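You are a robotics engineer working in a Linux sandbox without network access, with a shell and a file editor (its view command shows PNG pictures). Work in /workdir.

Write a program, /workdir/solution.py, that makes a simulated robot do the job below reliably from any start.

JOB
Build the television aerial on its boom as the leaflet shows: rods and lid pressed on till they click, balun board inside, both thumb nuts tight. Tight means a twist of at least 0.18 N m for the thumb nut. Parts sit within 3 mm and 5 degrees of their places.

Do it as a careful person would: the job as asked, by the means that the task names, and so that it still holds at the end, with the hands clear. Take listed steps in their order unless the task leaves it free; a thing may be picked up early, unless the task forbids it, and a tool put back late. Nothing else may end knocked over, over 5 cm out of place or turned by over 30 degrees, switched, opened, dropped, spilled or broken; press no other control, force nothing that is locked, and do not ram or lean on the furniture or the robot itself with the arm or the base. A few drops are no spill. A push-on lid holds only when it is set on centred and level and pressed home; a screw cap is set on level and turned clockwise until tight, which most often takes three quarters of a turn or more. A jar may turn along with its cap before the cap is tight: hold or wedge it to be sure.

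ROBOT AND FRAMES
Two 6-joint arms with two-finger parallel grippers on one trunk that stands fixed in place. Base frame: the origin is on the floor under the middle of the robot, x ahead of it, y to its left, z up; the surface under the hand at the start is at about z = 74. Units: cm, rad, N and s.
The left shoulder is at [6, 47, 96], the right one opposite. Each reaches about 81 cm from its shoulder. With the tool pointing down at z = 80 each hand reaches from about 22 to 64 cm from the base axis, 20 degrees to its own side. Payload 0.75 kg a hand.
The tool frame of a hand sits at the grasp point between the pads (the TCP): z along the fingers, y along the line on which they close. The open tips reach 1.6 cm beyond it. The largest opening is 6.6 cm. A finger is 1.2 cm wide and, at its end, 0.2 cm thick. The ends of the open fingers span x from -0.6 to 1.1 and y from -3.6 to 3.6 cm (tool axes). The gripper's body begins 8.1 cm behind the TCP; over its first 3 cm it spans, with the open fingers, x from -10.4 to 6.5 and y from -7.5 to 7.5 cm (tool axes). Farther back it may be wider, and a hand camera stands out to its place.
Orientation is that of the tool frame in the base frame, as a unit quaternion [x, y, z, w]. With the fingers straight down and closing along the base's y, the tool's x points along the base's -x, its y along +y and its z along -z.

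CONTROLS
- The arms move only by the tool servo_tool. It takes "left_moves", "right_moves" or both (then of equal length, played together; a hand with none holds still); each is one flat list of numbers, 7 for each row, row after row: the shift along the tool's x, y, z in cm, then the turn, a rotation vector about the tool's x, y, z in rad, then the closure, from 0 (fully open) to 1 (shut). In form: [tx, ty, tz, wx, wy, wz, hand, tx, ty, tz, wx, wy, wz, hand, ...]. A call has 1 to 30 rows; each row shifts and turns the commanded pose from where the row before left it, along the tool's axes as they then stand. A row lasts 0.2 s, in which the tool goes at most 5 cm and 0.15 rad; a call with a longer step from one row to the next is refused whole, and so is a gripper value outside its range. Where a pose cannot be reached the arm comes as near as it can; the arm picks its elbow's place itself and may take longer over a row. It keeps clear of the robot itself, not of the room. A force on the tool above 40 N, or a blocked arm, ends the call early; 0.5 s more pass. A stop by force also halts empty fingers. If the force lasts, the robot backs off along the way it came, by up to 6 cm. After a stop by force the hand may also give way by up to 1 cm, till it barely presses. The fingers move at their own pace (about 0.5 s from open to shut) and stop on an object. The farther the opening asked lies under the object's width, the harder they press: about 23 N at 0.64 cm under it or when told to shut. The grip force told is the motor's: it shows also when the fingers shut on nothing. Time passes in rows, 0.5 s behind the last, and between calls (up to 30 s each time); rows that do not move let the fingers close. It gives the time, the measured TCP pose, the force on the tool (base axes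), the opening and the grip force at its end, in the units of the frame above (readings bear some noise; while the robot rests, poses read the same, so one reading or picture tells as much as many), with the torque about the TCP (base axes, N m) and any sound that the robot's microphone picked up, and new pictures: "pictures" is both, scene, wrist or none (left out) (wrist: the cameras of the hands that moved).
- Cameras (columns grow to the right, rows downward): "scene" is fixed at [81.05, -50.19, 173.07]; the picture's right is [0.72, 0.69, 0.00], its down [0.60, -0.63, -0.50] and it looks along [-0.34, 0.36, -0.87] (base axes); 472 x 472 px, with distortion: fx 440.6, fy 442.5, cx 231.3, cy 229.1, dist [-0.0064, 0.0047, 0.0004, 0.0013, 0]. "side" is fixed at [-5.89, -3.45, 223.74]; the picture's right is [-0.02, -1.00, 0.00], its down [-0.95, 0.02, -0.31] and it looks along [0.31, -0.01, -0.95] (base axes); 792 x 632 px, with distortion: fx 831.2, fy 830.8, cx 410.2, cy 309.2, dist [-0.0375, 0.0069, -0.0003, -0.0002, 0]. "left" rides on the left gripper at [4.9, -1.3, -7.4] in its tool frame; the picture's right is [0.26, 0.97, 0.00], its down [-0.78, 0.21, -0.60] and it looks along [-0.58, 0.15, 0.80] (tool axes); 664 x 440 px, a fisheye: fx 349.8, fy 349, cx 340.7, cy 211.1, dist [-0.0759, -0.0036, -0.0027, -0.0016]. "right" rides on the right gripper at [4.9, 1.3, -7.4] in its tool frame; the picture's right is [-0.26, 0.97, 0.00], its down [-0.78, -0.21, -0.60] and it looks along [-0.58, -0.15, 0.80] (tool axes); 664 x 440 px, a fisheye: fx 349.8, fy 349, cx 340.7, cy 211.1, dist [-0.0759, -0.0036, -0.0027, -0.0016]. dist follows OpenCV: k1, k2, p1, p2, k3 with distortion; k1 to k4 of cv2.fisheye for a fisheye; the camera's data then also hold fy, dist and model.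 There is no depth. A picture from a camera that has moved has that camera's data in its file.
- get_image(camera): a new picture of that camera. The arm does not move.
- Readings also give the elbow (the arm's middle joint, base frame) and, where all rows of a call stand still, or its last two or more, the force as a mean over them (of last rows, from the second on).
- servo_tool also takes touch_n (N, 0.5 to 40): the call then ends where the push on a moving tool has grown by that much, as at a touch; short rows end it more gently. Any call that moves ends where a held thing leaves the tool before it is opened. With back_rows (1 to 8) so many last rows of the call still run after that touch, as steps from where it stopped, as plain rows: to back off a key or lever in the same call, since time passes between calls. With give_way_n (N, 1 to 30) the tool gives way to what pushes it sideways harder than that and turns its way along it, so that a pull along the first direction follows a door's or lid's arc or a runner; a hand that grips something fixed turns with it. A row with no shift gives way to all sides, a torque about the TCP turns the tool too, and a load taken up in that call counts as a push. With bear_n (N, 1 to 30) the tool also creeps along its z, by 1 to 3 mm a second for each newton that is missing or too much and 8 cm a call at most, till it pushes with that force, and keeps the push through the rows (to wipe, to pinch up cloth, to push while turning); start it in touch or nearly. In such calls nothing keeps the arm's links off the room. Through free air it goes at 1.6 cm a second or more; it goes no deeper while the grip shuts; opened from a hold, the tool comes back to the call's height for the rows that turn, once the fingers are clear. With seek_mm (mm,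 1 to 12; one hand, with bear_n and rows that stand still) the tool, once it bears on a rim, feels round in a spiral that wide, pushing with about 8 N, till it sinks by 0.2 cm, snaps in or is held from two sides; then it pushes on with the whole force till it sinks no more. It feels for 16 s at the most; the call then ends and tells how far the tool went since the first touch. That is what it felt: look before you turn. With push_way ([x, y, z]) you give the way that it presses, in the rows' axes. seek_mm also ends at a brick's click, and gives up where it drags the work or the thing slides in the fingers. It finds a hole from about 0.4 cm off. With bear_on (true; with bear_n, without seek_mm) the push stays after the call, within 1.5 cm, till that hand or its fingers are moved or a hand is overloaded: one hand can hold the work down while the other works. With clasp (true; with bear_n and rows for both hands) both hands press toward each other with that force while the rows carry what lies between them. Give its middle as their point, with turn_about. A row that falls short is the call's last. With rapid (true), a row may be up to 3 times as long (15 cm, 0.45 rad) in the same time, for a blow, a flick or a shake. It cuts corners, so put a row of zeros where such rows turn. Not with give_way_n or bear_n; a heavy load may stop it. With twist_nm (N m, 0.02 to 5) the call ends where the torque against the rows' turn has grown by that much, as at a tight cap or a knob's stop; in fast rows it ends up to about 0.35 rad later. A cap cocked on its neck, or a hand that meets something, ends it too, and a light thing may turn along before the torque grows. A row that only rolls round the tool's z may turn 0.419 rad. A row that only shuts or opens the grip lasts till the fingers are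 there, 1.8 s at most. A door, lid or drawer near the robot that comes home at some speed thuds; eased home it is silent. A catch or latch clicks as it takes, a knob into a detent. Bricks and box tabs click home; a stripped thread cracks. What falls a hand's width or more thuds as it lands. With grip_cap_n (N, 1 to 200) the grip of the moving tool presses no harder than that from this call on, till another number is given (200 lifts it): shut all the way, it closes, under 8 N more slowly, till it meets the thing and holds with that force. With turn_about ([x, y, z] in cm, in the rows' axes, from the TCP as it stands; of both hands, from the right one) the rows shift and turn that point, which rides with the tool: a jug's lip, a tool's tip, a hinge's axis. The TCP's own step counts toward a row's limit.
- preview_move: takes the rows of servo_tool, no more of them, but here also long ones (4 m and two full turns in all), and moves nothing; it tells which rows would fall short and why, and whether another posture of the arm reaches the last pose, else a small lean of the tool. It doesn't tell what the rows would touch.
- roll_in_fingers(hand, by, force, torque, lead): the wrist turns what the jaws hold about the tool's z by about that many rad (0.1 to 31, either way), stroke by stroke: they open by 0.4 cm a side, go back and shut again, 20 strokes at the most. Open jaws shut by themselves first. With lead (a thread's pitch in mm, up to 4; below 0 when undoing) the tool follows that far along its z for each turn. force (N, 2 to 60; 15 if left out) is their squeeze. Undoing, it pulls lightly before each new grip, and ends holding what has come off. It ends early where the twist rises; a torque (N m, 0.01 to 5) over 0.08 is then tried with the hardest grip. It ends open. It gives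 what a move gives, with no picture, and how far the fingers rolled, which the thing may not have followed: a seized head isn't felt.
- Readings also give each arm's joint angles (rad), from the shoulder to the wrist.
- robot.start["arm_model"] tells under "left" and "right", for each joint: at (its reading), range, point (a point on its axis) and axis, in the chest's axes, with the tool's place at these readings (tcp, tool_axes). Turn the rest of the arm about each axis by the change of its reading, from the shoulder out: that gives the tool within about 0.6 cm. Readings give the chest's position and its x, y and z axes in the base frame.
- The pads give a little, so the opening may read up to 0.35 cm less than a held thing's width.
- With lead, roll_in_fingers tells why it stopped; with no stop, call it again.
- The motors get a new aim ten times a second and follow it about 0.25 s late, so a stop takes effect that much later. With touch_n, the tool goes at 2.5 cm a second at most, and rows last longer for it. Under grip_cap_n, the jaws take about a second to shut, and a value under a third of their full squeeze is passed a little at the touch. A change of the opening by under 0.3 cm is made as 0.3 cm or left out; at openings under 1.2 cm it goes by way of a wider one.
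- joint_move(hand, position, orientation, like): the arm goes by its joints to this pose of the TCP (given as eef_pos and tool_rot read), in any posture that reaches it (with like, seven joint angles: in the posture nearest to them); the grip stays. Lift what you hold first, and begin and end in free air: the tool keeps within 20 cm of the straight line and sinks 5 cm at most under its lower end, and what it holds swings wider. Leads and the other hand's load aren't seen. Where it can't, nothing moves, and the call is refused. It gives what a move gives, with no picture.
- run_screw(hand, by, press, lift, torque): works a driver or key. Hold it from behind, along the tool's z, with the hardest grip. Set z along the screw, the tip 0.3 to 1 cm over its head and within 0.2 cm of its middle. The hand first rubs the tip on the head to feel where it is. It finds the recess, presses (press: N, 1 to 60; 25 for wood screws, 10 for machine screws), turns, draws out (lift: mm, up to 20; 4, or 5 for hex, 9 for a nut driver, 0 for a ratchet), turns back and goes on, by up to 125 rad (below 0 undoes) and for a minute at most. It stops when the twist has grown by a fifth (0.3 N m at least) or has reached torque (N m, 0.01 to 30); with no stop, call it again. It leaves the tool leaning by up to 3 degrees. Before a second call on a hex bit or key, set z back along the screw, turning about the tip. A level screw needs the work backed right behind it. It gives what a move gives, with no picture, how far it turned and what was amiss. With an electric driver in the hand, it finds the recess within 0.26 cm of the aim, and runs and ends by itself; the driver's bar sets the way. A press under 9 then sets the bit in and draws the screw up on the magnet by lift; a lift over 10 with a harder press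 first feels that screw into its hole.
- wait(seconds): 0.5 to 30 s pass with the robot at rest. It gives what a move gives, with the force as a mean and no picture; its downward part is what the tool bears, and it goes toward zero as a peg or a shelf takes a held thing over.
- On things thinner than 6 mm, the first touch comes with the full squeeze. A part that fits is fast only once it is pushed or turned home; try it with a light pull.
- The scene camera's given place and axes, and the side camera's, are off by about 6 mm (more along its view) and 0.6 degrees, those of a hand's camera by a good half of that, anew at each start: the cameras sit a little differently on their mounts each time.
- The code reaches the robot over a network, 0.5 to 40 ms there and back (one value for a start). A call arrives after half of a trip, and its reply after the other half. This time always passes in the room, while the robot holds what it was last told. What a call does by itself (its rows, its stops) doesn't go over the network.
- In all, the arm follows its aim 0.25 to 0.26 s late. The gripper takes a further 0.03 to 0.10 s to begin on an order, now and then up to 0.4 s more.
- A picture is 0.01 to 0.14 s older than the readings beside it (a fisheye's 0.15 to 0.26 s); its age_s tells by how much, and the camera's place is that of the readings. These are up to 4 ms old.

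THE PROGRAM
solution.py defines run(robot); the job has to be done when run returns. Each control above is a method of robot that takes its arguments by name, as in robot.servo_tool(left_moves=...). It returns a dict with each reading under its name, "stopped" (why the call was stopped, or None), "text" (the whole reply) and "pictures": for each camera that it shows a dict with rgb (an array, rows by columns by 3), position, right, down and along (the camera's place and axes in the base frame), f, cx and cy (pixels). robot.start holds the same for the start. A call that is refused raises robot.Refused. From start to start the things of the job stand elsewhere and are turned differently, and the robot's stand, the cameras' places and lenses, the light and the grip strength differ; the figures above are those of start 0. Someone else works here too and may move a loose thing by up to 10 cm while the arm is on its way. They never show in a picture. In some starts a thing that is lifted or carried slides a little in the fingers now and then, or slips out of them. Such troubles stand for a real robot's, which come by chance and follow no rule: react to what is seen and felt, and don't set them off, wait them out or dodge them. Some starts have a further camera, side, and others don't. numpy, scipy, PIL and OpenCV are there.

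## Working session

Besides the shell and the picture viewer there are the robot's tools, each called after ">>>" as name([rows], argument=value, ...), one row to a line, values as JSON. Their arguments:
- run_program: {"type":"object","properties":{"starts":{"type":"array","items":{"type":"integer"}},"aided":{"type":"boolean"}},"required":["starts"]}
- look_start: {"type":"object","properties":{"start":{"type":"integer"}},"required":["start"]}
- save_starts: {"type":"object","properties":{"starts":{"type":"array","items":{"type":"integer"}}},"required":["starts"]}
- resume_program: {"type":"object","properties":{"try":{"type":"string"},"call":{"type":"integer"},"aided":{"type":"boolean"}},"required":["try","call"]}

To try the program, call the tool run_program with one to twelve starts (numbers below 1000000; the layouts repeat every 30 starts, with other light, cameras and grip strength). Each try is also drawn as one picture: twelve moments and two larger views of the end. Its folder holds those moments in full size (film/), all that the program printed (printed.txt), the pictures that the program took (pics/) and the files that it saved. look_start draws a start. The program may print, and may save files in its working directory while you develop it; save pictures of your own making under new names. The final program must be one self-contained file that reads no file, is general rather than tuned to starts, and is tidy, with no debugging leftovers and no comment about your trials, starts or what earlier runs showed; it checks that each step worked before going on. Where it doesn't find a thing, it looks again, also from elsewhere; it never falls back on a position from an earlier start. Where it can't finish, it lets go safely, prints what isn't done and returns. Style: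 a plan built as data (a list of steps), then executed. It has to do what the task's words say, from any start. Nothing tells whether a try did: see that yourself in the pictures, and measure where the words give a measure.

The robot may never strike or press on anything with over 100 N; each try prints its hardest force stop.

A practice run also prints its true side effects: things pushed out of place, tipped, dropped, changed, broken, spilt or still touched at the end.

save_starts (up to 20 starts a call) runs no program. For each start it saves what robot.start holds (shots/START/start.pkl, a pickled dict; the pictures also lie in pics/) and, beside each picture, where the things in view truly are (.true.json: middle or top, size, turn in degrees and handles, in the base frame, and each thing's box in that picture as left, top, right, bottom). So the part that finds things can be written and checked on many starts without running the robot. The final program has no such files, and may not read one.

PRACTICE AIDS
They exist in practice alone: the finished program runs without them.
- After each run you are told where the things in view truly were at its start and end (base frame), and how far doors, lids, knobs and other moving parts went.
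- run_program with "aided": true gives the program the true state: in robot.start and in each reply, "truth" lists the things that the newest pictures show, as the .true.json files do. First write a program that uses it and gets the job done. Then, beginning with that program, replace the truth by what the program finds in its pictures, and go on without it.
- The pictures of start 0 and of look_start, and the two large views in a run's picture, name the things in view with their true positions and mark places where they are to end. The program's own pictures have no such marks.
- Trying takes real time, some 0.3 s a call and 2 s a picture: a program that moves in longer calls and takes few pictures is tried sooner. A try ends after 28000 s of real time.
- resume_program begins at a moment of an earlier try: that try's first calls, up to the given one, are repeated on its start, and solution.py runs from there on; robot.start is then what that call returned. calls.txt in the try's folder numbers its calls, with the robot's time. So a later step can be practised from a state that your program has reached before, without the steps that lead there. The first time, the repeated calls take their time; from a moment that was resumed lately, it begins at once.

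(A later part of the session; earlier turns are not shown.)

View /workdir/runs/028_start82/film.png

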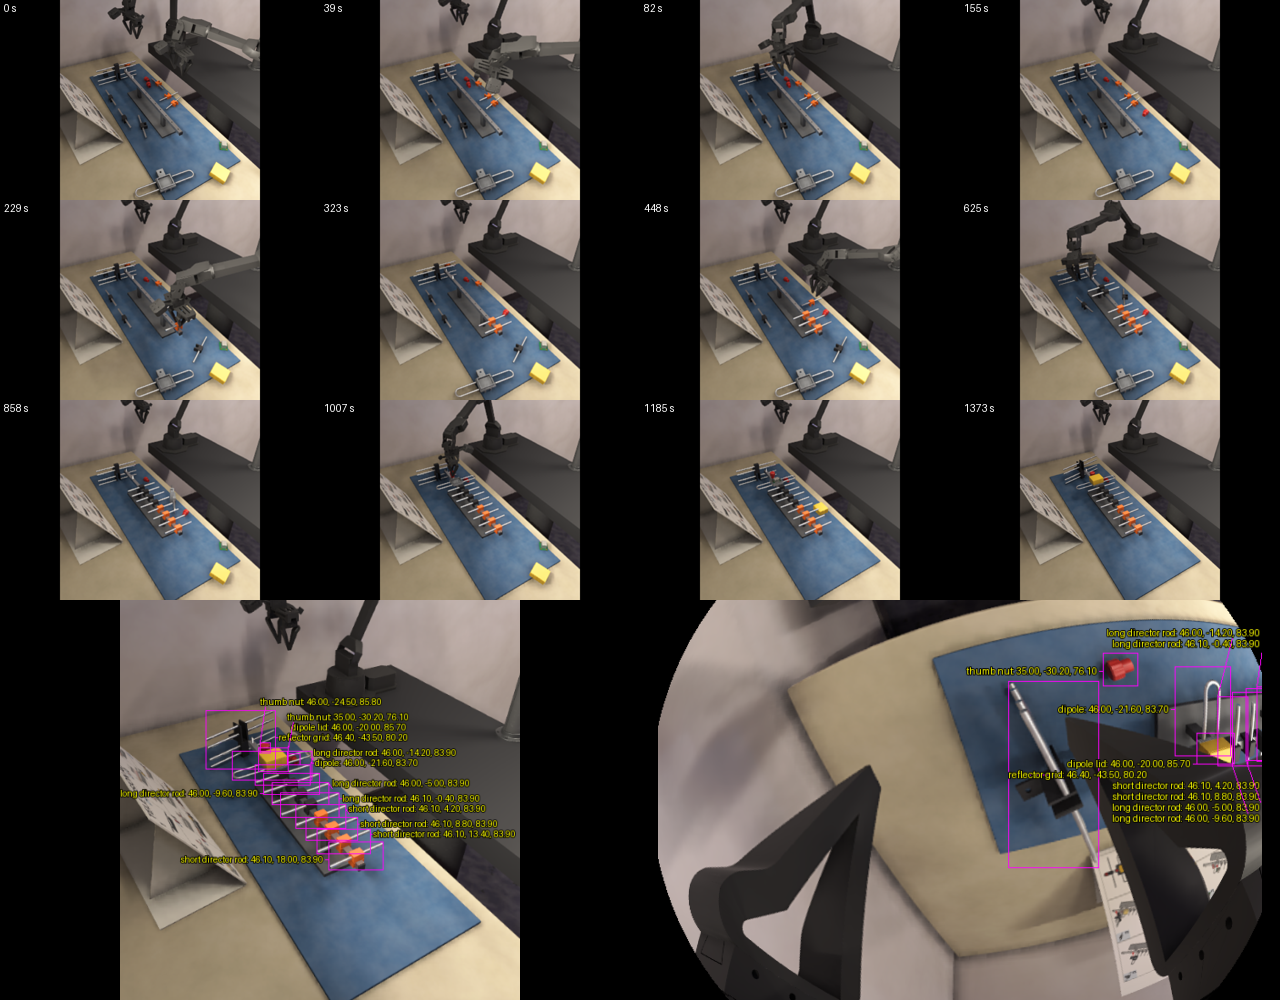

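```bash
cd /workdir && cat src/g_plan.py && sed -n 1,214p src/c_things.py
```

```text
# ------------------------------------------------------- free room and routes

MOST_LEAN, LONGEST_REACH, MAP_SIZE = 62 * DEG, 59.9, (260, 140)
MARGINS = 3.8, 2.4, 1.2
# Where a carry may begin or end: the part's pose, the space around it, and the (arm, grasp) that holds it already.
End = namedtuple('End', 'T around hand', defaults=[None])
Hop = namedtuple('Hop', 'arm grasp source target')
Chain = namedtuple('Chain', 'first hops cost')


def ground(p):
    """The height of the boom's foot, the board or the table under points in the board's frame."""
    (low, high), p = np.transpose(FOOT), p[..., :2]
    on_foot = ((p > low[:2]) & (p < high[:2])).all(-1)
    return np.where((np.abs(p) < BOARD_SIZE / 2).all(-1), on_foot * high[2], -BOARD_THICK)


class Space:
    """The room that the table, the board and the given things (shape, pose) leave."""

    def __init__(self, board, things):
        self.board, self.back = board, inv(board)
        self.cloud = np.vstack([carry(board, BOARD.edge)] + [carry(T, shape.cloud) for shape, T in things])

    def clearance(self, body, T, floor=True, most=1.5):
        p = carry(self.back @ T, body.corners)
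        above = (p[:, 2] - ground(p)).min() + 0.15 if floor else most
        return min(above, body.clearance((self.cloud - T[:3, 3]) @ T[:3, :3], most))

    def arm_clearance(self, arm, q, T, width, most=1.5):
        hand, wrist = hand_solid(width), T[:3, 3] - HAND_LENGTH * T[:3, 2]
        room = self.clearance(hand, T, most=most)
        if wrist[2] < BOARD_TOP + 24:
            forearm, p = arm.links(q)[2][:3, 3] - wrist, self.cloud - wrist
            room = min(room, norm(p - np.outer(np.clip(p @ forearm / FOREARM ** 2, 0, 1), forearm)).min() - 4.5)
        if min(T[0, 3], wrist[0]) < 36 and T[2, 3] < 95:
            room = min(room, ROBOT_BODY.clearance(np.vstack(carry(np.array([T, arm.forward(q)]), hand.cloud)), most + 1) - 0.8)
        return room

    def rooms(self, arm, q, T, width, load, most=1.5):
        """The room around the arm, and around its load (shape, pose in the tool's frame)."""
        return np.array([self.arm_clearance(arm, q, T, width, most),
                         self.clearance(load[0], T @ load[1], most=most) if load else most])

    def free(self, arm, q, need, width, load=None):
        """Whether the arm and its load have the needed room in all these postures."""
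        if np.isnan(q).any():
            return False
        tools, need = arm.tool_at(q), np.broadcast_to(need, (len(q), 2))
        return all((self.rooms(arm, q[i], tools[i], width, load, max(*need[i], 0) + 0.1) > need[i]).all()
                   for i in sorted(range(len(q)), key=lambda i: (i + 2) % 5))

    def speeds(self, arm, width, load, q):
        """How fast (cm a row) these postures may be passed: the less room, the slower."""
        rooms = [self.rooms(arm, joints, T, width, load, 4).min() for joints, T in zip(q, arm.tool_at(q))]
        return np.clip(1.3 * np.array(rooms), 1.4, FULL_SPEED)

    def ways_out(self, arm, T):
        home = unit((arm.shoulder - T[:3, 3]) * [1, 1, 0])
        return [unit(way) for way in (Z + 0.15 * home, Z - 2 * T[:3, 2], Z + home, Z + 0.3 * X, Z - X, 0.4 * Z - X, 0.4 * Z + X)]

    def way_out(self, arm, T, width, load=None):
        """A direction in which the tool can leave this pose, or None."""
        steps = np.array([[1], [2], [4], [6.5], [9], [12]])
        need = np.minimum(self.rooms(arm, arm.joints_for(T), T, width, load), 0.35) + 0.07 * (steps - 1.2)
        return next((way for way in self.ways_out(arm, T)
                     if self.free(arm, arm.joints_for(shifted(T, steps * way)), need, width, load)), None)

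    def lift(self, arm, T, width, load):
        """The shifts by which a part is best lifted, if need be sideways from under something; or None."""
        way = self.way_out(arm, T, width, load)
        if way is not None:
            return np.outer([1, 2], way)
        least = np.minimum(self.rooms(arm, arm.joints_for(T), T, width, load), 0.3) - 0.03
        ways = list(carry(turn(Z, np.arange(12) * np.pi / 6), -X))
        for length in (3, 6, 9, 12):
            shifts = {tuple(way): np.outer(np.arange(0, length + 1, 1.5), way) + 0.7 * Z for way in ways}
            ways = [way for way, d in shifts.items() if self.free(arm, arm.joints_for(shifted(T, d[-3:])), least, width, load)]
            for way in ways:
                if self.way_out(arm, shifted(T, shifts[way][-1]), width, load) is not None:
                    return shifts[way]
        return None

    def brink(self, load, T):
        """How far a load, with the tool at T, has ventured toward the table's front or ends, where it might fall off."""
        p = carry(self.back @ T @ load[1], load[0].middle)
        return np.maximum(np.maximum(np.abs(p[..., 0]) - 44, -p[..., 1] - 11), 0)

    def route(self, arm, start, end, width, load=None, slack=1.5):
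        """Postures that lead from one posture to another, with as wide a margin as can be had, and no higher than needed.

        Where it can be, a load is kept as well over the table as it is at the route's ends."""
        ends = [(q, arm.tool_at(q)) for q in (start, end)]
        tight = [(T, self.rooms(arm, q, T, width, load, MARGINS[0])) for q, T in ends]

        def clear(a, b, margin, cap, slope):
            """Whether the way from a to b keeps the margin, which near the route's ends may be as small as it is there."""
            if np.isnan([a, b]).any():
                return False
            q, need = postures_between(a, b, 2.5), margin * np.array([1, 0.8])
            tools, venture = arm.tool_at(q), 0
            for T, room in tight:
                far, turned = gap(tools, T)
                need = np.minimum(need, np.minimum(room, cap) - 0.1 + slope * np.maximum(far + 8 * turned - 1, 0)[:, None])
                venture = load and np.maximum(venture, self.brink(load, T) - 0.1 * norm(tools[:, :2, 3] - T[:2, 3]))
            return not (load and (self.brink(load, tools) > venture + slack).any()) and self.free(arm, q, need, width, load)

        def exits(q, T):
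            """Straight ways out of a posture, by the height that they reach."""
            found = [(T[2, 3], [q])]
            for way in self.ways_out(arm, T):
                knots = [q]
                for step in arm.joints_for(shifted(T, np.outer(np.arange(3, 28, 3), way))):
                    if not clear(knots[-1], step, 1.1, 0.35, 0.07):
                        break
                    knots = knots + [step]
                    found.append((T[2, 3] + 3 * (len(knots) - 1) * way[2], knots))
            return found

        if tight[1][1].min() < -0.1:
            return None
        if clear(start, end, MARGINS[0], MARGINS[0], 0.3):
            return [end]
        pairs = sorted(itertools.product(*(exits(*e) for e in ends)),
                       key=lambda p: len(p[0][1]) + len(p[1][1]) + 0.25 * abs(p[0][0] - p[1][0]))
        for margin in MARGINS:
            tried = Counter()
            for (za, out), (zb, back) in pairs:
                key = round(za / 3), round(zb / 3)
                tried[key] += 1
                if tried[key] < (2 if margin == MARGINS[0] else 4) and clear(out[-1], back[-1], margin, margin, 0.08 * margin):
                    return out[1:] + back[::-1]
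        return self.route(arm, start, end, width, load, 3 * slack) if load and slack < 10 else None

    def sweep(self, arm, T, width):
        """How far the hand, at T, can roll back (negative) and forth without touching anything."""
        def limit(sense):
            angles = sense * np.arange(0.1, 2.45, 0.1)
            postures = arm.joints_for(T @ turn(Z, angles))
            return sense * 0.1 * next((k for k, q in enumerate(postures) if not self.free(arm, q[None], 0.25, width)), len(angles))

        return limit(-1), limit(1)

    @staticmethod
    def cells(p):
        """The index of points (board's frame) in a map of the work area."""
        return tuple(np.clip(p[..., k] / 0.5 + n / 2 + 0.5, 0, n - 1).astype(int) for k, n in enumerate(MAP_SIZE))

    def heights(self):
        p, heights = carry(self.back, self.cloud), np.zeros(MAP_SIZE, np.float32)
        np.maximum.at(heights, self.cells(p), p[:, 2])
        return cv2.dilate(heights, np.ones((3, 3), np.uint8))

    def overhead(self, points, T):
        """How high the lowest of the points, carried by each pose, lies above whatever is under it."""
        batches = (carry(self.back @ batch, points) for batch in np.array_split(T, len(T) // 2000 + 1))
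        return np.concatenate([(p[..., 2] - self.heights[self.cells(p)]).min(-1) for p in batches])

    def open_places(self, kind, arms, near, count):
        """Poses in which the part could lie on the board, clear of things and well within reach, with their costs."""
        x, y = (a.ravel() for a in np.meshgrid(np.arange(-40.5, 41, 1.5), np.arange(-13.5, 13, 1.5)))
        grid = np.column_stack([x, y, 0 * x])
        lying = [kind.attitudes(rest, 15) for rest in kind.rests]
        lying, odd = np.concatenate(lying), np.repeat(np.arange(len(lying)) >= kind.common, [len(T) for T in lying])
        distance = 0.5 * cv2.distanceTransform((self.heights < 0.3).astype(np.uint8), cv2.DIST_L2, 5)
        outline = carry(lying, kind.shape.cloud[np.unique((kind.shape.cloud / 2.5).round(), axis=0, return_index=True)[1]])
        room = distance[self.cells(grid[:, None, None] + outline)].min(-1)
        far = np.array([norm(carry(self.board, grid)[:, :2] - arm.shoulder[:2]) for arm in arms])
        cost = 0.4 * np.maximum(6.5 - distance[self.cells(grid)], 0) + 0.15 * np.maximum(far.min(0) - 52, 0)
        cost += 0.02 * norm(grid[:, None] - carry(self.back, near)).min(1) + 0.4 * (y > 12.5) + 0.25 * np.maximum(-y - 10.5, 0)
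        cost = cost + 100 * (room.max(1) < 1.3)
        places, costs = [np.zeros((0, 4, 4))], [[]]
        for k in range(count):
            i = (cost + (k % 3 > 0) * 0.3 * np.maximum(far.max(0) - 56, 0)).argmin()
            if cost[i] < 100:
                fits = room[i] >= 1.3
                places.append(self.board @ shifted(lying[fits], grid[i]))
                costs.append(cost[i] + 1.5 * ramp(room[i, fits], 3, 1.3) + 8 * odd[fits])
                cost[norm(grid - grid[i]) < (2.9 if count < 50 else 2)] += 100
        return np.concatenate(places), np.concatenate(costs)


def strain(arm, T):
    """How awkward these tool poses are for the arm; infinite where it cannot take them."""
    q = arm.joints_for(T)
    reach = norm(T[..., :3, 3] - HAND_LENGTH * T[..., :3, 2] - arm.stand(arm.error)[:3] @ np.r_[arm.shoulder, 1])
    cost = 1.5 * (angle(T[..., :3, 2], -Z) / (45 * DEG)) ** 2 + 3 * ramp(reach, 55, 60) ** 2
    cost += 2 * ramp(np.minimum(q - JOINT_LOW, JOINT_HIGH - q).min(-1), 0.3, 0) + 0.1 * np.abs(q[..., 5])
    return np.where(np.isnan(cost) | (reach > LONGEST_REACH), np.inf, cost)


def swung(P, grasp, share=1):
    """The pose of a part that lay at P, once the fingers have turned it by this share of the grasp's skew."""
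    pinch = carry(P @ grasp.T, FINGERTIP)
    return shifted(turn(Z, share * grasp.skew) @ shifted(P, -pinch), pinch)


def makeshift_grasps(arms, kind, source, most):
    """The few best of the makeshift holds that can be had where the part lies; a bare rod may be taken askew."""
    P, found = source.T, []
    grasps = [g._replace(skew=skew * DEG, penalty=g.penalty + abs(skew) / 8) for g in kind.grasps
              if g.penalty >= MAKESHIFT and -(P @ g.T)[2, 2] > np.cos(MOST_LEAN)
              for skew in (range(-48, 49, 12) if g.width < 1 and abs((P @ g.T)[2, 1]) < 0.3 else [0])]
    if not grasps:
        return []
    tools = P @ np.array([g.T for g in grasps])
    pinches = carry(tools, FINGERTIP)
    tools = shifted(turn(Z, np.array([g.skew for g in grasps])) @ shifted(tools, -pinches), pinches)

    def fitting(grasp, T):
        """The grasp with an opening that passes the rod, where there is room for that and for the rod's swing."""
        for opening in (2.2, 3.0, 4.0) if grasp.skew else [grasp.opening]:
            if source.around.clearance(hand_solid(opening), T) < 0.2:
                return None
            if hand_solid(opening).clearance(carry(inv(T) @ P, kind.shape.cloud)) > (0.3 if grasp.skew else 0):
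                swing = [swung(P, grasp, share) for share in (0.5, 1) if grasp.skew]
                if all(source.around.clearance(kind.shape, raised(S, 0.1), floor=False) > 0.2 for S in swing):
                    return grasp._replace(opening=opening)
                return None

    for arm in arms:
        cost = strain(arm, tools) + [g.penalty for g in grasps]
        found += itertools.islice(filter(None, (fitting(grasps[i], tools[i]) for i in cost.argsort()[:np.isfinite(cost).sum()])), most)
    return found


def plan_hops(arms, kind, sources, goals, space, shunned=(), harder=False):
    """The cheapest chain of carries that takes a part from one of the sources to one of the goals, or else just aside.

    In between, the part is set down on the board to be taken anew. Places and holds form a graph, whose links are
    checked for room only when a chain uses them."""
    ends, first, fixed = sources + goals, len(sources), len(sources) + len(goals)
    spots, budget = (80, 800) if harder else (24, 400)
    places, toll = space.open_places(kind, arms, np.array([end.T[:3, 3] for end in ends]), spots)
    places, toll = np.concatenate([[end.T for end in ends], places]), np.r_[np.zeros(fixed), toll / 2]
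    is_goal = (np.arange(len(places)) >= first) & (np.arange(len(places)) < fixed)
    grasps = [g for g in kind.grasps if g.penalty < MAKESHIFT]
    owner = [-1] * len(grasps)
    for k, source in enumerate(sources):
        grasps += [source.hand[1]] if source.hand else makeshift_grasps(arms, kind, source, spots // first)
        owner += [k] * (len(grasps) - len(owner))
    held, owner = np.array([g.T for g in grasps]), np.array(owner)
    limit = np.where(is_goal[:, None], [(g.lean or -1) * DEG for g in grasps], MOST_LEAN)
    allowed = -places[:, 2, :3] @ held[:, :3, 2].T > np.where(limit < 0, 2, np.cos(limit))
    for k, source in enumerate(sources):
        allowed[k] = (owner == k) | allowed[k] & (owner < 0) & (source.hand is None)
    at, by = np.nonzero(allowed)
    tools, keep = places[at] @ held[by], at < fixed
    for i in np.flatnonzero(owner[by] == at):
        tools[i] = swung(places[at[i]], grasps[by[i]]) @ held[by[i]]
    for opening in {g.opening for g in grasps}:
        these = np.array([g.opening == opening for g in grasps])[by]
        keep[these] |= space.overhead(hand_solid(opening).corners, tools[these]) > 0.04
    at, by, tools = at[keep], by[keep], tools[keep]
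    base = 5 + toll[at] + np.array([g.penalty for g in grasps])[by] / 2
    cost = np.array([base + strain(arm, tools) * np.where(is_goal[at], 2, 1) for arm in arms])
    if sources[0].hand:
        cost[:, at == 0] = [[5 if arm is sources[0].hand[0] else np.inf] for arm in arms]
< truncated 21 characters >onzero(np.isfinite(cost))
    size = len(places) + len(arms) * len(grasps)
    graph = csr_matrix((cost[side, link], (at[link], len(places) + side * len(grasps) + by[link])), shape=(size, size))

    def parts(node):
        k, g = divmod(node - len(places), len(grasps))
        return arms[k], grasps[g]

    def extra_cost(place, node):
        """What a link costs on top for want of room."""
        if place < first and sources[place].hand:
            return 0
        arm, grasp = parts(node)
        P = swung(places[place], grasp, place < first)
        T, load = P @ grasp.T, (kind.shape, inv(grasp.T))
        around = ends[place].around if place < fixed else space
        opening = min(grasp.opening, grasp.width + 0.8) if is_goal[place] else grasp.opening
        q = arm.joints_for(np.array([T, T @ pose(-2.5 * Z)]))
        if np.isnan(q).any() or not around.free(arm, q[1:], 0.25, opening):
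            return np.inf
        room = around.arm_clearance(arm, q[0], T, opening)
        if room < 0.2 or place >= fixed and around.clearance(kind.shape, raised(P, 0.1), floor=False) < 0.8:
            return np.inf
        if around.way_out(arm, T @ pose(-2.5 * Z), opening) is None:
            return np.inf
        caged = around.way_out(arm, raised(T, kind.gates[0] + 0.4 if is_goal[place] else 0), grasp.width, load) is None
        if caged and not (harder and place < first and around.lift(arm, T, grasp.width, load) is not None):
            return np.inf
        return 4 * ramp(room, 0.5, 0.2) + 2 * caged + 6 * sum(a is arm and max(gap(S, T)) < 0.5 for a, S in shunned)

    checked = set()
    for _ in range(budget):
        far, before, _ = dijkstra(graph, False, range(first), True, min_only=True, limit=200)
        targets = far[first:fixed if goals else len(places)]
        if not np.isfinite(targets).any():
            return None
        chain = [first + targets.argmin()]
        while chain[0] >= first:
            chain.insert(0, before[chain[0]])
        links = [(min(pair), max(pair)) for pair in zip(chain, chain[1:])]
        fresh = [link for link in sorted(links) if link not in checked]
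        if not fresh:
            hops = [Hop(*parts(node), places[a], places[b]) for a, node, b in zip(chain[::2], chain[1::2], chain[2::2])]
            return Chain(chain[0], hops, far[chain[-1]])
        for link in fresh:
            checked.add(link)
            graph[link] += extra_cost(*link)
    return None


def plan_harder(*problem, **options):
    return plan_hops(*problem, **options) or plan_hops(*problem, **options, harder=True)


# -------------------------------------------------------------------- things
# Each part is drawn as it stands on the boom: x along the boom, z up, its lowest point at z = 0.

BOARD_TOP, BOARD_SIZE, BOARD_THICK = 74.8, np.array([90.0, 34.0]), 0.8
BOOM_TOP, FOOT = 8.7, ((-20, 17), (-4, 4), (0, 0.95))
HOLES = -25.55 + 4.6 * np.arange(8)
STUDS = (17.0, 25.7)
OPENING = 6.6
LEAFLET_WIDTH, LEAFLET_SLOPE = 42.3, np.array([0, 15.0, 26.0])


def sides(a, b):
    """The limits from a to b, and their mirror image."""
    return [(a, b), (-b, -a)]


def board_shape():
    return Shape([box(*BOARD_SIZE, (-BOARD_THICK, 0), 'blue', 1.5)])


def border_shape():
    """Bands on either side of the board's edge, by which it is first found in a picture."""
    (x, y), z = BOARD_SIZE / 2, (-0.1, 0)
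    return Shape([strip for a, b, colour in ((-2.5, 0, 'blue'), (0, 2.5, 'unblue')) for strip in
                  [box(2 * x, s, z, colour, 1.2) for s in sides(y + a, y + b)]
                  + [box(s, 2 * y - 5, z, colour, 1.2) for s in sides(x + a, x + b)]])


def boom_shape():
    tube = (BOOM_TOP - 1.5, BOOM_TOP)
    return Shape([box(54.55, 1.5, tube, 'metal', 0.6), box(*FOOT, 'grey', 0.9)]
                 + [box(x, 1.5, tube, 'black', 0.4) for x in sides(27.275, 27.6)]
                 + [box((x - 1, x + 1), 1.45, (FOOT[2][1], tube[0]), 'black', 0.6) for x in (-13.9, 9.9)]
                 + [bore((x, 0, BOOM_TOP), 0.26) for x in HOLES]
                 + [cylinder((x, 0, BOOM_TOP), (x, 0, 10.5), 0.25, 'metal', 0.25) for x in STUDS])


def leaflet_shape():
    """The leaflet with its prop and a little room around them; the origin is the middle of its lower edge."""
    side = [-0.6 * Y, LEAFLET_SLOPE + [0, -0.3, 0.6], LEAFLET_SLOPE + Y, (LEAFLET_SLOPE[1] + 2) * Y]
    return Shape([solid([p + s * (LEAFLET_WIDTH / 2 + 0.8) * X for p in side for s in (-1, 1)], 'grey', 1.0)])


def rod_shape(length, colour):
    leg = (1.3, 0), (1.3, 1.4), (0.8, 1.4), (0.8, 0.2), (1.0, 0)
    return Shape([box(1.8, 2.57, (1.4, 3.1), colour), cylinder((0, -length / 2, 2.3), (0, length / 2, 2.3), 0.4, 'metal'),
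                  cylinder(0.9 * Z, 1.4 * Z, 0.22, colour, sides=8)]
                 + [solid([(x, s * y, z) for x in (-0.9, 0.9) for y, z in leg], colour) for s in (-1, 1)])


def nut_shape():
    return Shape([cylinder((0, 0, 1.68), (0, 0, 3.4), 1.28, 'red', 0.3, 24),
                  cylinder((0, 0, 0), (0, 0, 1.68), 0.9, 'red', 0.3, 20), bore((0, 0, 0), 0.28, -Z)])


def balun_shape():
    return Shape([box(3.5, 4.3, (0, 0.18), 'green'), box(2.0, 2.6, (0.18, 2.2), 'tin')])


def walls(outer, inner, z, colour):
    (x, y), (u, v) = outer, inner
    return [box(s, 2 * y, z, colour) for s in sides(u, x)] + [box(2 * u, s, z, colour) for s in sides(v, y)]


def lid_shape():
    return Shape([box(5.0, 5.8, (2.3, 2.6), 'yellow')] + walls((2.5, 2.9), (2.33, 2.73), (0, 2.3), 'yellow'))


def dipole_shape():
    floor, ledge, top = 1.7, 2.12, 2.8
    pieces = [box(5.0, 5.8, (1.3, floor), 'grey'), box((2.5, 5.7), 2.6, (1.3, 1.8), 'grey'), bore((4.5, 0, 1.8), 0.33)]
    pieces += [box((-2.5, 5.7), y, (0, 1.3), 'grey') for y in sides(0.8, 1.3)]
    for outer, z in (((2.5, 2.9), (floor, ledge)), ((2.165, 2.565), (ledge, top))):
        pieces += walls(outer, (1.87, 2.285), z, 'grey')
    for s in (-1, 1):
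        bend = [(1.43 * np.cos(t), s * (9.6 + 1.43 * np.sin(t)), 1.7) for t in np.linspace(0, np.pi, 6)]
        loop = [(1.43, s * 2.9, 1.7)] + bend + [(-1.43, s * 2.9, 1.7)]
        pieces += [cylinder(a, b, 0.28, 'metal', 0.5, 12) for a, b in zip(loop, loop[1:])]
    return Shape(pieces)


def reflector_shape():
    return Shape([box(1.7, 2.5, (5.3, 10.9), 'black', 0.3), box((0.85, 5.3), 2.5, (5.3, 5.92), 'black', 0.3),
                  bore((4.3, 0, 5.92), 0.33)]
                 + [box(3.0, y, (0, 5.3), 'black', 0.3) for y in sides(0.85, 1.25)]
                 + [cylinder((0, s * 1.25, z), (0, s * 12, z), 0.4, 'metal', 0.6)
                    for s in (-1, 1) for z in (0.95, 3.0, 7.0, 9.7)])


def finger_blades(width):
    tip = [(x, y, 1.6) for x in (-0.14, 0.86) for y in (0.015, 0.17)]
    root = [(x, y, -4.0) for x, y in ((-2.05, 0.52), (1.92, 0.6), (1.98, 2.58), (-2.05, 2.0))]
    return [solid((np.array(tip + root) + width / 2 * Y) * [1, s, 1], 'grey', 0.3) for s in (-1, 1)]


def finger_roots(width):
    side = (-2.1, -3.8), (1.95, -3.75), (2.5, -4.3), (2.85, -5.0), (2.85, -5.8), (2.2, -6.6), (2.0, -8.2), (-2.9, -8.2), (-2.9, -6)
    corners = np.array([(x, y + width / 2, z) for x, z in side for y in (0.55, 2.95)])
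    return [solid(corners * [1, s, 1], 'grey', 1.0) for s in (-1, 1)]


@functools.cache
def hand_solid(width):
    """The fingers, the rail, the bracket on one side of it, the camera on the other, and the wrist."""
    bracket = (-9.8, -9.3), (-12.1, -12.5), (-8.1, -14.7), (-3.5, -14), (-3.5, -9.3)
    camera = (6.5, 1.3, -8.1), (5.6, 2.6, -7.1), (2, 2.6, -7.1), (2, 2.8, -10.8), (6.5, 2.8, -10.8)
    return Solid(finger_blades(width) + finger_roots(width)
                 + [box((-2.7, 2.4), 15.2, (-10.6, -7.8), 'grey'), cylinder(-9 * Z, -23 * Z, 4.4, 'grey', sides=8),
                    solid([(x, y, z) for x, z in bracket for y in (-2.5, 2.5)], 'grey'),
                    solid([(x, s * y, z) for x, y, z in camera for s in (-1, 1)], 'grey')])


# A pinch: the point between the fingers, their closing line, the width there, how far the tips reach past the point,
# a penalty, the most lean at which the part may be fitted from this hold (None: only carried), and the tips' middle.
# A grasp: the tool's pose in the part's frame; where the fingers come askew, they turn the part by skew as they shut.
FINGERTIP, MAKESHIFT = np.array([0.36, 0, 1.6]), 3
Pinch = namedtuple('Pinch', 'point line width past penalty lean tip', defaults=[None, FINGERTIP])
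Grasp = namedtuple('Grasp', 'T width opening penalty lean skew', defaults=[0])


class Kind:
    """A sort of part: its shape, how often it looks the same in a turn, the heights over its seat at which it may catch
    on the way down, which way is down as it commonly lies and as it may lie after a fall, and how it can be held."""

    def __init__(self, name, shape, folds, gates, downs, odd_downs, pinches):
        self.name, self.shape, self.folds, self.gates, self.pinches = name, shape, folds, gates, pinches
        self.rests, self.common = [self.resting(unit(down)) for down in downs + odd_downs], len(downs)

    def resting(self, down):
        T = turn(unit(np.cross(down, -Z) + 1e-9 * Y), angle(down, -Z))
        x, y, _ = carry(T, self.shape.middle)
        return shifted(T, [-x, -y, -carry(T, self.shape.corners)[:, 2].min()])

    def attitudes(self, rest, step):
        """The rest at all headings that look different, so many degrees apart."""
        return turn(Z, np.arange(0, 360 / (self.folds if abs(rest[2, 2]) > 0.99 else 1), step) * DEG) @ rest

    def look_alikes(self, T, gaze):
        """Where a part that seems to lie at T may lie instead: on any of its rests, square to T and on the same line of sight."""
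        along, heart = T[:3, 1 if abs(T[2, 1]) < 0.7 else 0], self.shape.middle * Z
        poses = turn(Z, np.arctan2(along[1], along[0])) @ np.concatenate([self.attitudes(rest, 90) for rest in self.rests])
        poses = poses[(np.abs(poses[:, :3, 1] @ T[:3, 1]) > 0.7) | (self.shape.radius < 5)]
        seen, hearts = carry(T, heart), carry(poses, heart)
        hearts_seen = seen + np.outer(hearts[:, 2] + ground(seen) - seen[2], gaze / gaze[2])
        return shifted(poses, (hearts_seen - hearts) * [1, 1, 0])

    def lies_oddly(self, T):
        return np.argmin([angle(T[2, :3], rest[2, :3]) for rest in self.rests]) >= self.common

    def twin(self, T, like):
        """Of the poses in which the part looks as at T, the one that is turned least from like."""
        twins = T @ turn(Z, np.arange(0, 360, 1 if self.folds > 2 else 360 / self.folds) * DEG)
        return twins[gap(like, twins)[1].argmin()]

    def cores(self):
        """For each rest, points just under the faces that show from above, as many of each colour, and their colours."""
        shape, cores = self.shape, []
        for T in self.rests:
            up = T[2, :3]
            shown = shape.area * np.maximum(shape.normal @ up + 0.4, 0) * (shape.face_colour != COLOURS.index('hole'))
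            shown *= ~shape.hides(shape.centre + 200 * up, shape.face + 0.1 * shape.normal)
            area = np.cumsum(shown / (np.bincount(shape.face_colour, shown)[shape.face_colour] + 0.5))
            i = np.searchsorted(area, (np.arange(60) + 0.5) / 60 * area[-1])
            cores.append((shape.face[i] - 0.1 * shape.normal[i], shape.face_colour[i]))
        return cores

    def grasps(self):
        """The tool's poses in the part's frame, from all round each pinch, that leave the rest of the part free."""
        found = {}
        for point, line, width, past, penalty, lean, tip in self.pinches:
            opening = min(OPENING, round(width + (1.4 if width > 1 else 0.9), 1))
            base = frame(point, line, Z if abs(line[1]) > 0.9 else Y)
            for T in base @ turn(Y, np.arange(0, 360, 10) * DEG):
                for T in T @ turn(Z, [0, np.pi]) @ pose(past * Z - tip):
                    points = carry(inv(T), self.shape.cloud)
                    proud = points[np.abs(points[:, 1]) > width / 2 + 0.05]
                    if min(hand_solid(opening).clearance(points), hand_solid(width).clearance(proud)) > 0.19:
                        for twin in turn(Z, np.arange(self.folds) * 2 * np.pi / self.folds) @ T:
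                            found.setdefault(tuple(twin.round(3).ravel()), Grasp(twin, width, opening, penalty, lean))
        return list(found.values())


def rod_kind(name, length, colour):
    return Kind(name, rod_shape(length, colour), 2, [1.3, 0.68], [-Z, X, Z], [],
                [Pinch((0, 0, 2.35), X, 1.8, 0.5, 0, 42), Pinch((0, 0, 1.1), Y, 2.6, 0.35, 0),
                 Pinch((0, 0, 1.1), Y, 2.6, 0.15, 1), Pinch((0.55, 0, 0.9), Y, 2.6, 0.3, 1)]
                + [Pinch((0, y, 2.3), rot(roll * DEG * Y) @ X, 0.8, past, y + abs(np.sin(2 * roll * DEG)) + 8 * (0.45 - past))
                   for y in (3.0, 4.5, length / 2 - 1.1) for roll in range(0, 180, 15) for past in (0.45, 0.28)])


SHORT_ROD, LONG_ROD = rod_kind('short rod', 12.5, 'orange'), rod_kind('long rod', 14.8, 'black')
NUT = Kind('thumb nut', nut_shape(), 12, [1.2], [-Z, X, Z], [],
           [Pinch((0, 0, 2.5), Y, 2.56, 0.7, 0, 1, 1.6 * Z), Pinch((0, 0, 2.5), Y, 2.56, 0.45, 0.2),
            Pinch((0, 0, 2.5), Y, 2.56, 0.25, 2.5), Pinch((0, 0, 1.7), Z, 3.4, 0.45, MAKESHIFT)])
LID = Kind('lid', lid_shape(), 2, [0.6], [-Z], [Z, X, Y],
           [Pinch((0, 0, 1.7), Y, 5.8, 0.6, 1, 22), Pinch((0, 0, 1.7), X, 5.0, 0.6, 0),
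            Pinch((0, 0, 1.3), Y, 5.8, 0.4, 2.5), Pinch((0, 0, 1.3), X, 5.0, 0.4, 1.5)]
           + [Pinch((x, y, 1.3), Z, 2.6, 0.7, MAKESHIFT) for x, y in ((2.35, 0), (0, 2.75))])
BALUN = Kind('balun board', balun_shape(), 2, [0.95], [-Z, Z, (2.02, 0, 0.75), (0, 2.02, 0.85)], [],
             [Pinch((0, 0, 1.55), X, 2.0, 0.4, 0, 22), Pinch((0, 0, 1.55), Y, 2.6, 0.4, 0, 22),
              Pinch((0, 0, 0.1), X, 3.5, 0.5, 2), Pinch((0, 0, 0.1), Y, 4.3, 0.5, 2), Pinch((0, 0, 1.1), Z, 2.2, 0.2, MAKESHIFT)])
DIPOLE = Kind('dipole', dipole_shape(), 1, [1.7], [-Z], [Z, -X],
              [Pinch((4.2, 0, 1.1), Y, 2.6, 0.5, 0, 32)] + [Pinch((0, y, 1.7), X, 5.0, 0.3, 1.5) for y in (-2.35, 2.35)]
              + [Pinch((0, y, 1.7), X, 3.42, 0.45, 2 + abs(y) / 2) for y in (-8.5, -5.5, 5.5, 8.5)])
REFLECTOR = Kind('reflector', reflector_shape(), 1, [5.3, 1.8], [-Z], [(-5.6, 0, 0.65), (5.3, 0, -3.8), (4.98, 0, 4.45)],
                 [Pinch((0, 0, 9.9), X, 1.7, 0.7, 0, 22), Pinch((0, 0, 8.35), Y, 2.5, 0.3, 2), Pinch((0, 0, 4.6), Y, 2.5, 0.3, 2)]
                 + [Pinch((0, y, z), Z, width, 0.45, 2 + abs(y) / 3) for y in (-7, -3, 3, 7) for z, width in ((1.975, 2.85), (8.35, 3.5))])
KINDS = [REFLECTOR, DIPOLE, LID, BALUN, NUT, SHORT_ROD, LONG_ROD]
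BOARD, BORDER, BOOM, LEAFLET = board_shape(), border_shape(), boom_shape(), leaflet_shape()
ROBOT_BODY = Solid([box((-40, 17.5), 160, (60, 83.3), 'grey')] + [box((-8, 20), y, (83, 89), 'grey') for y in sides(37, 57)])
```

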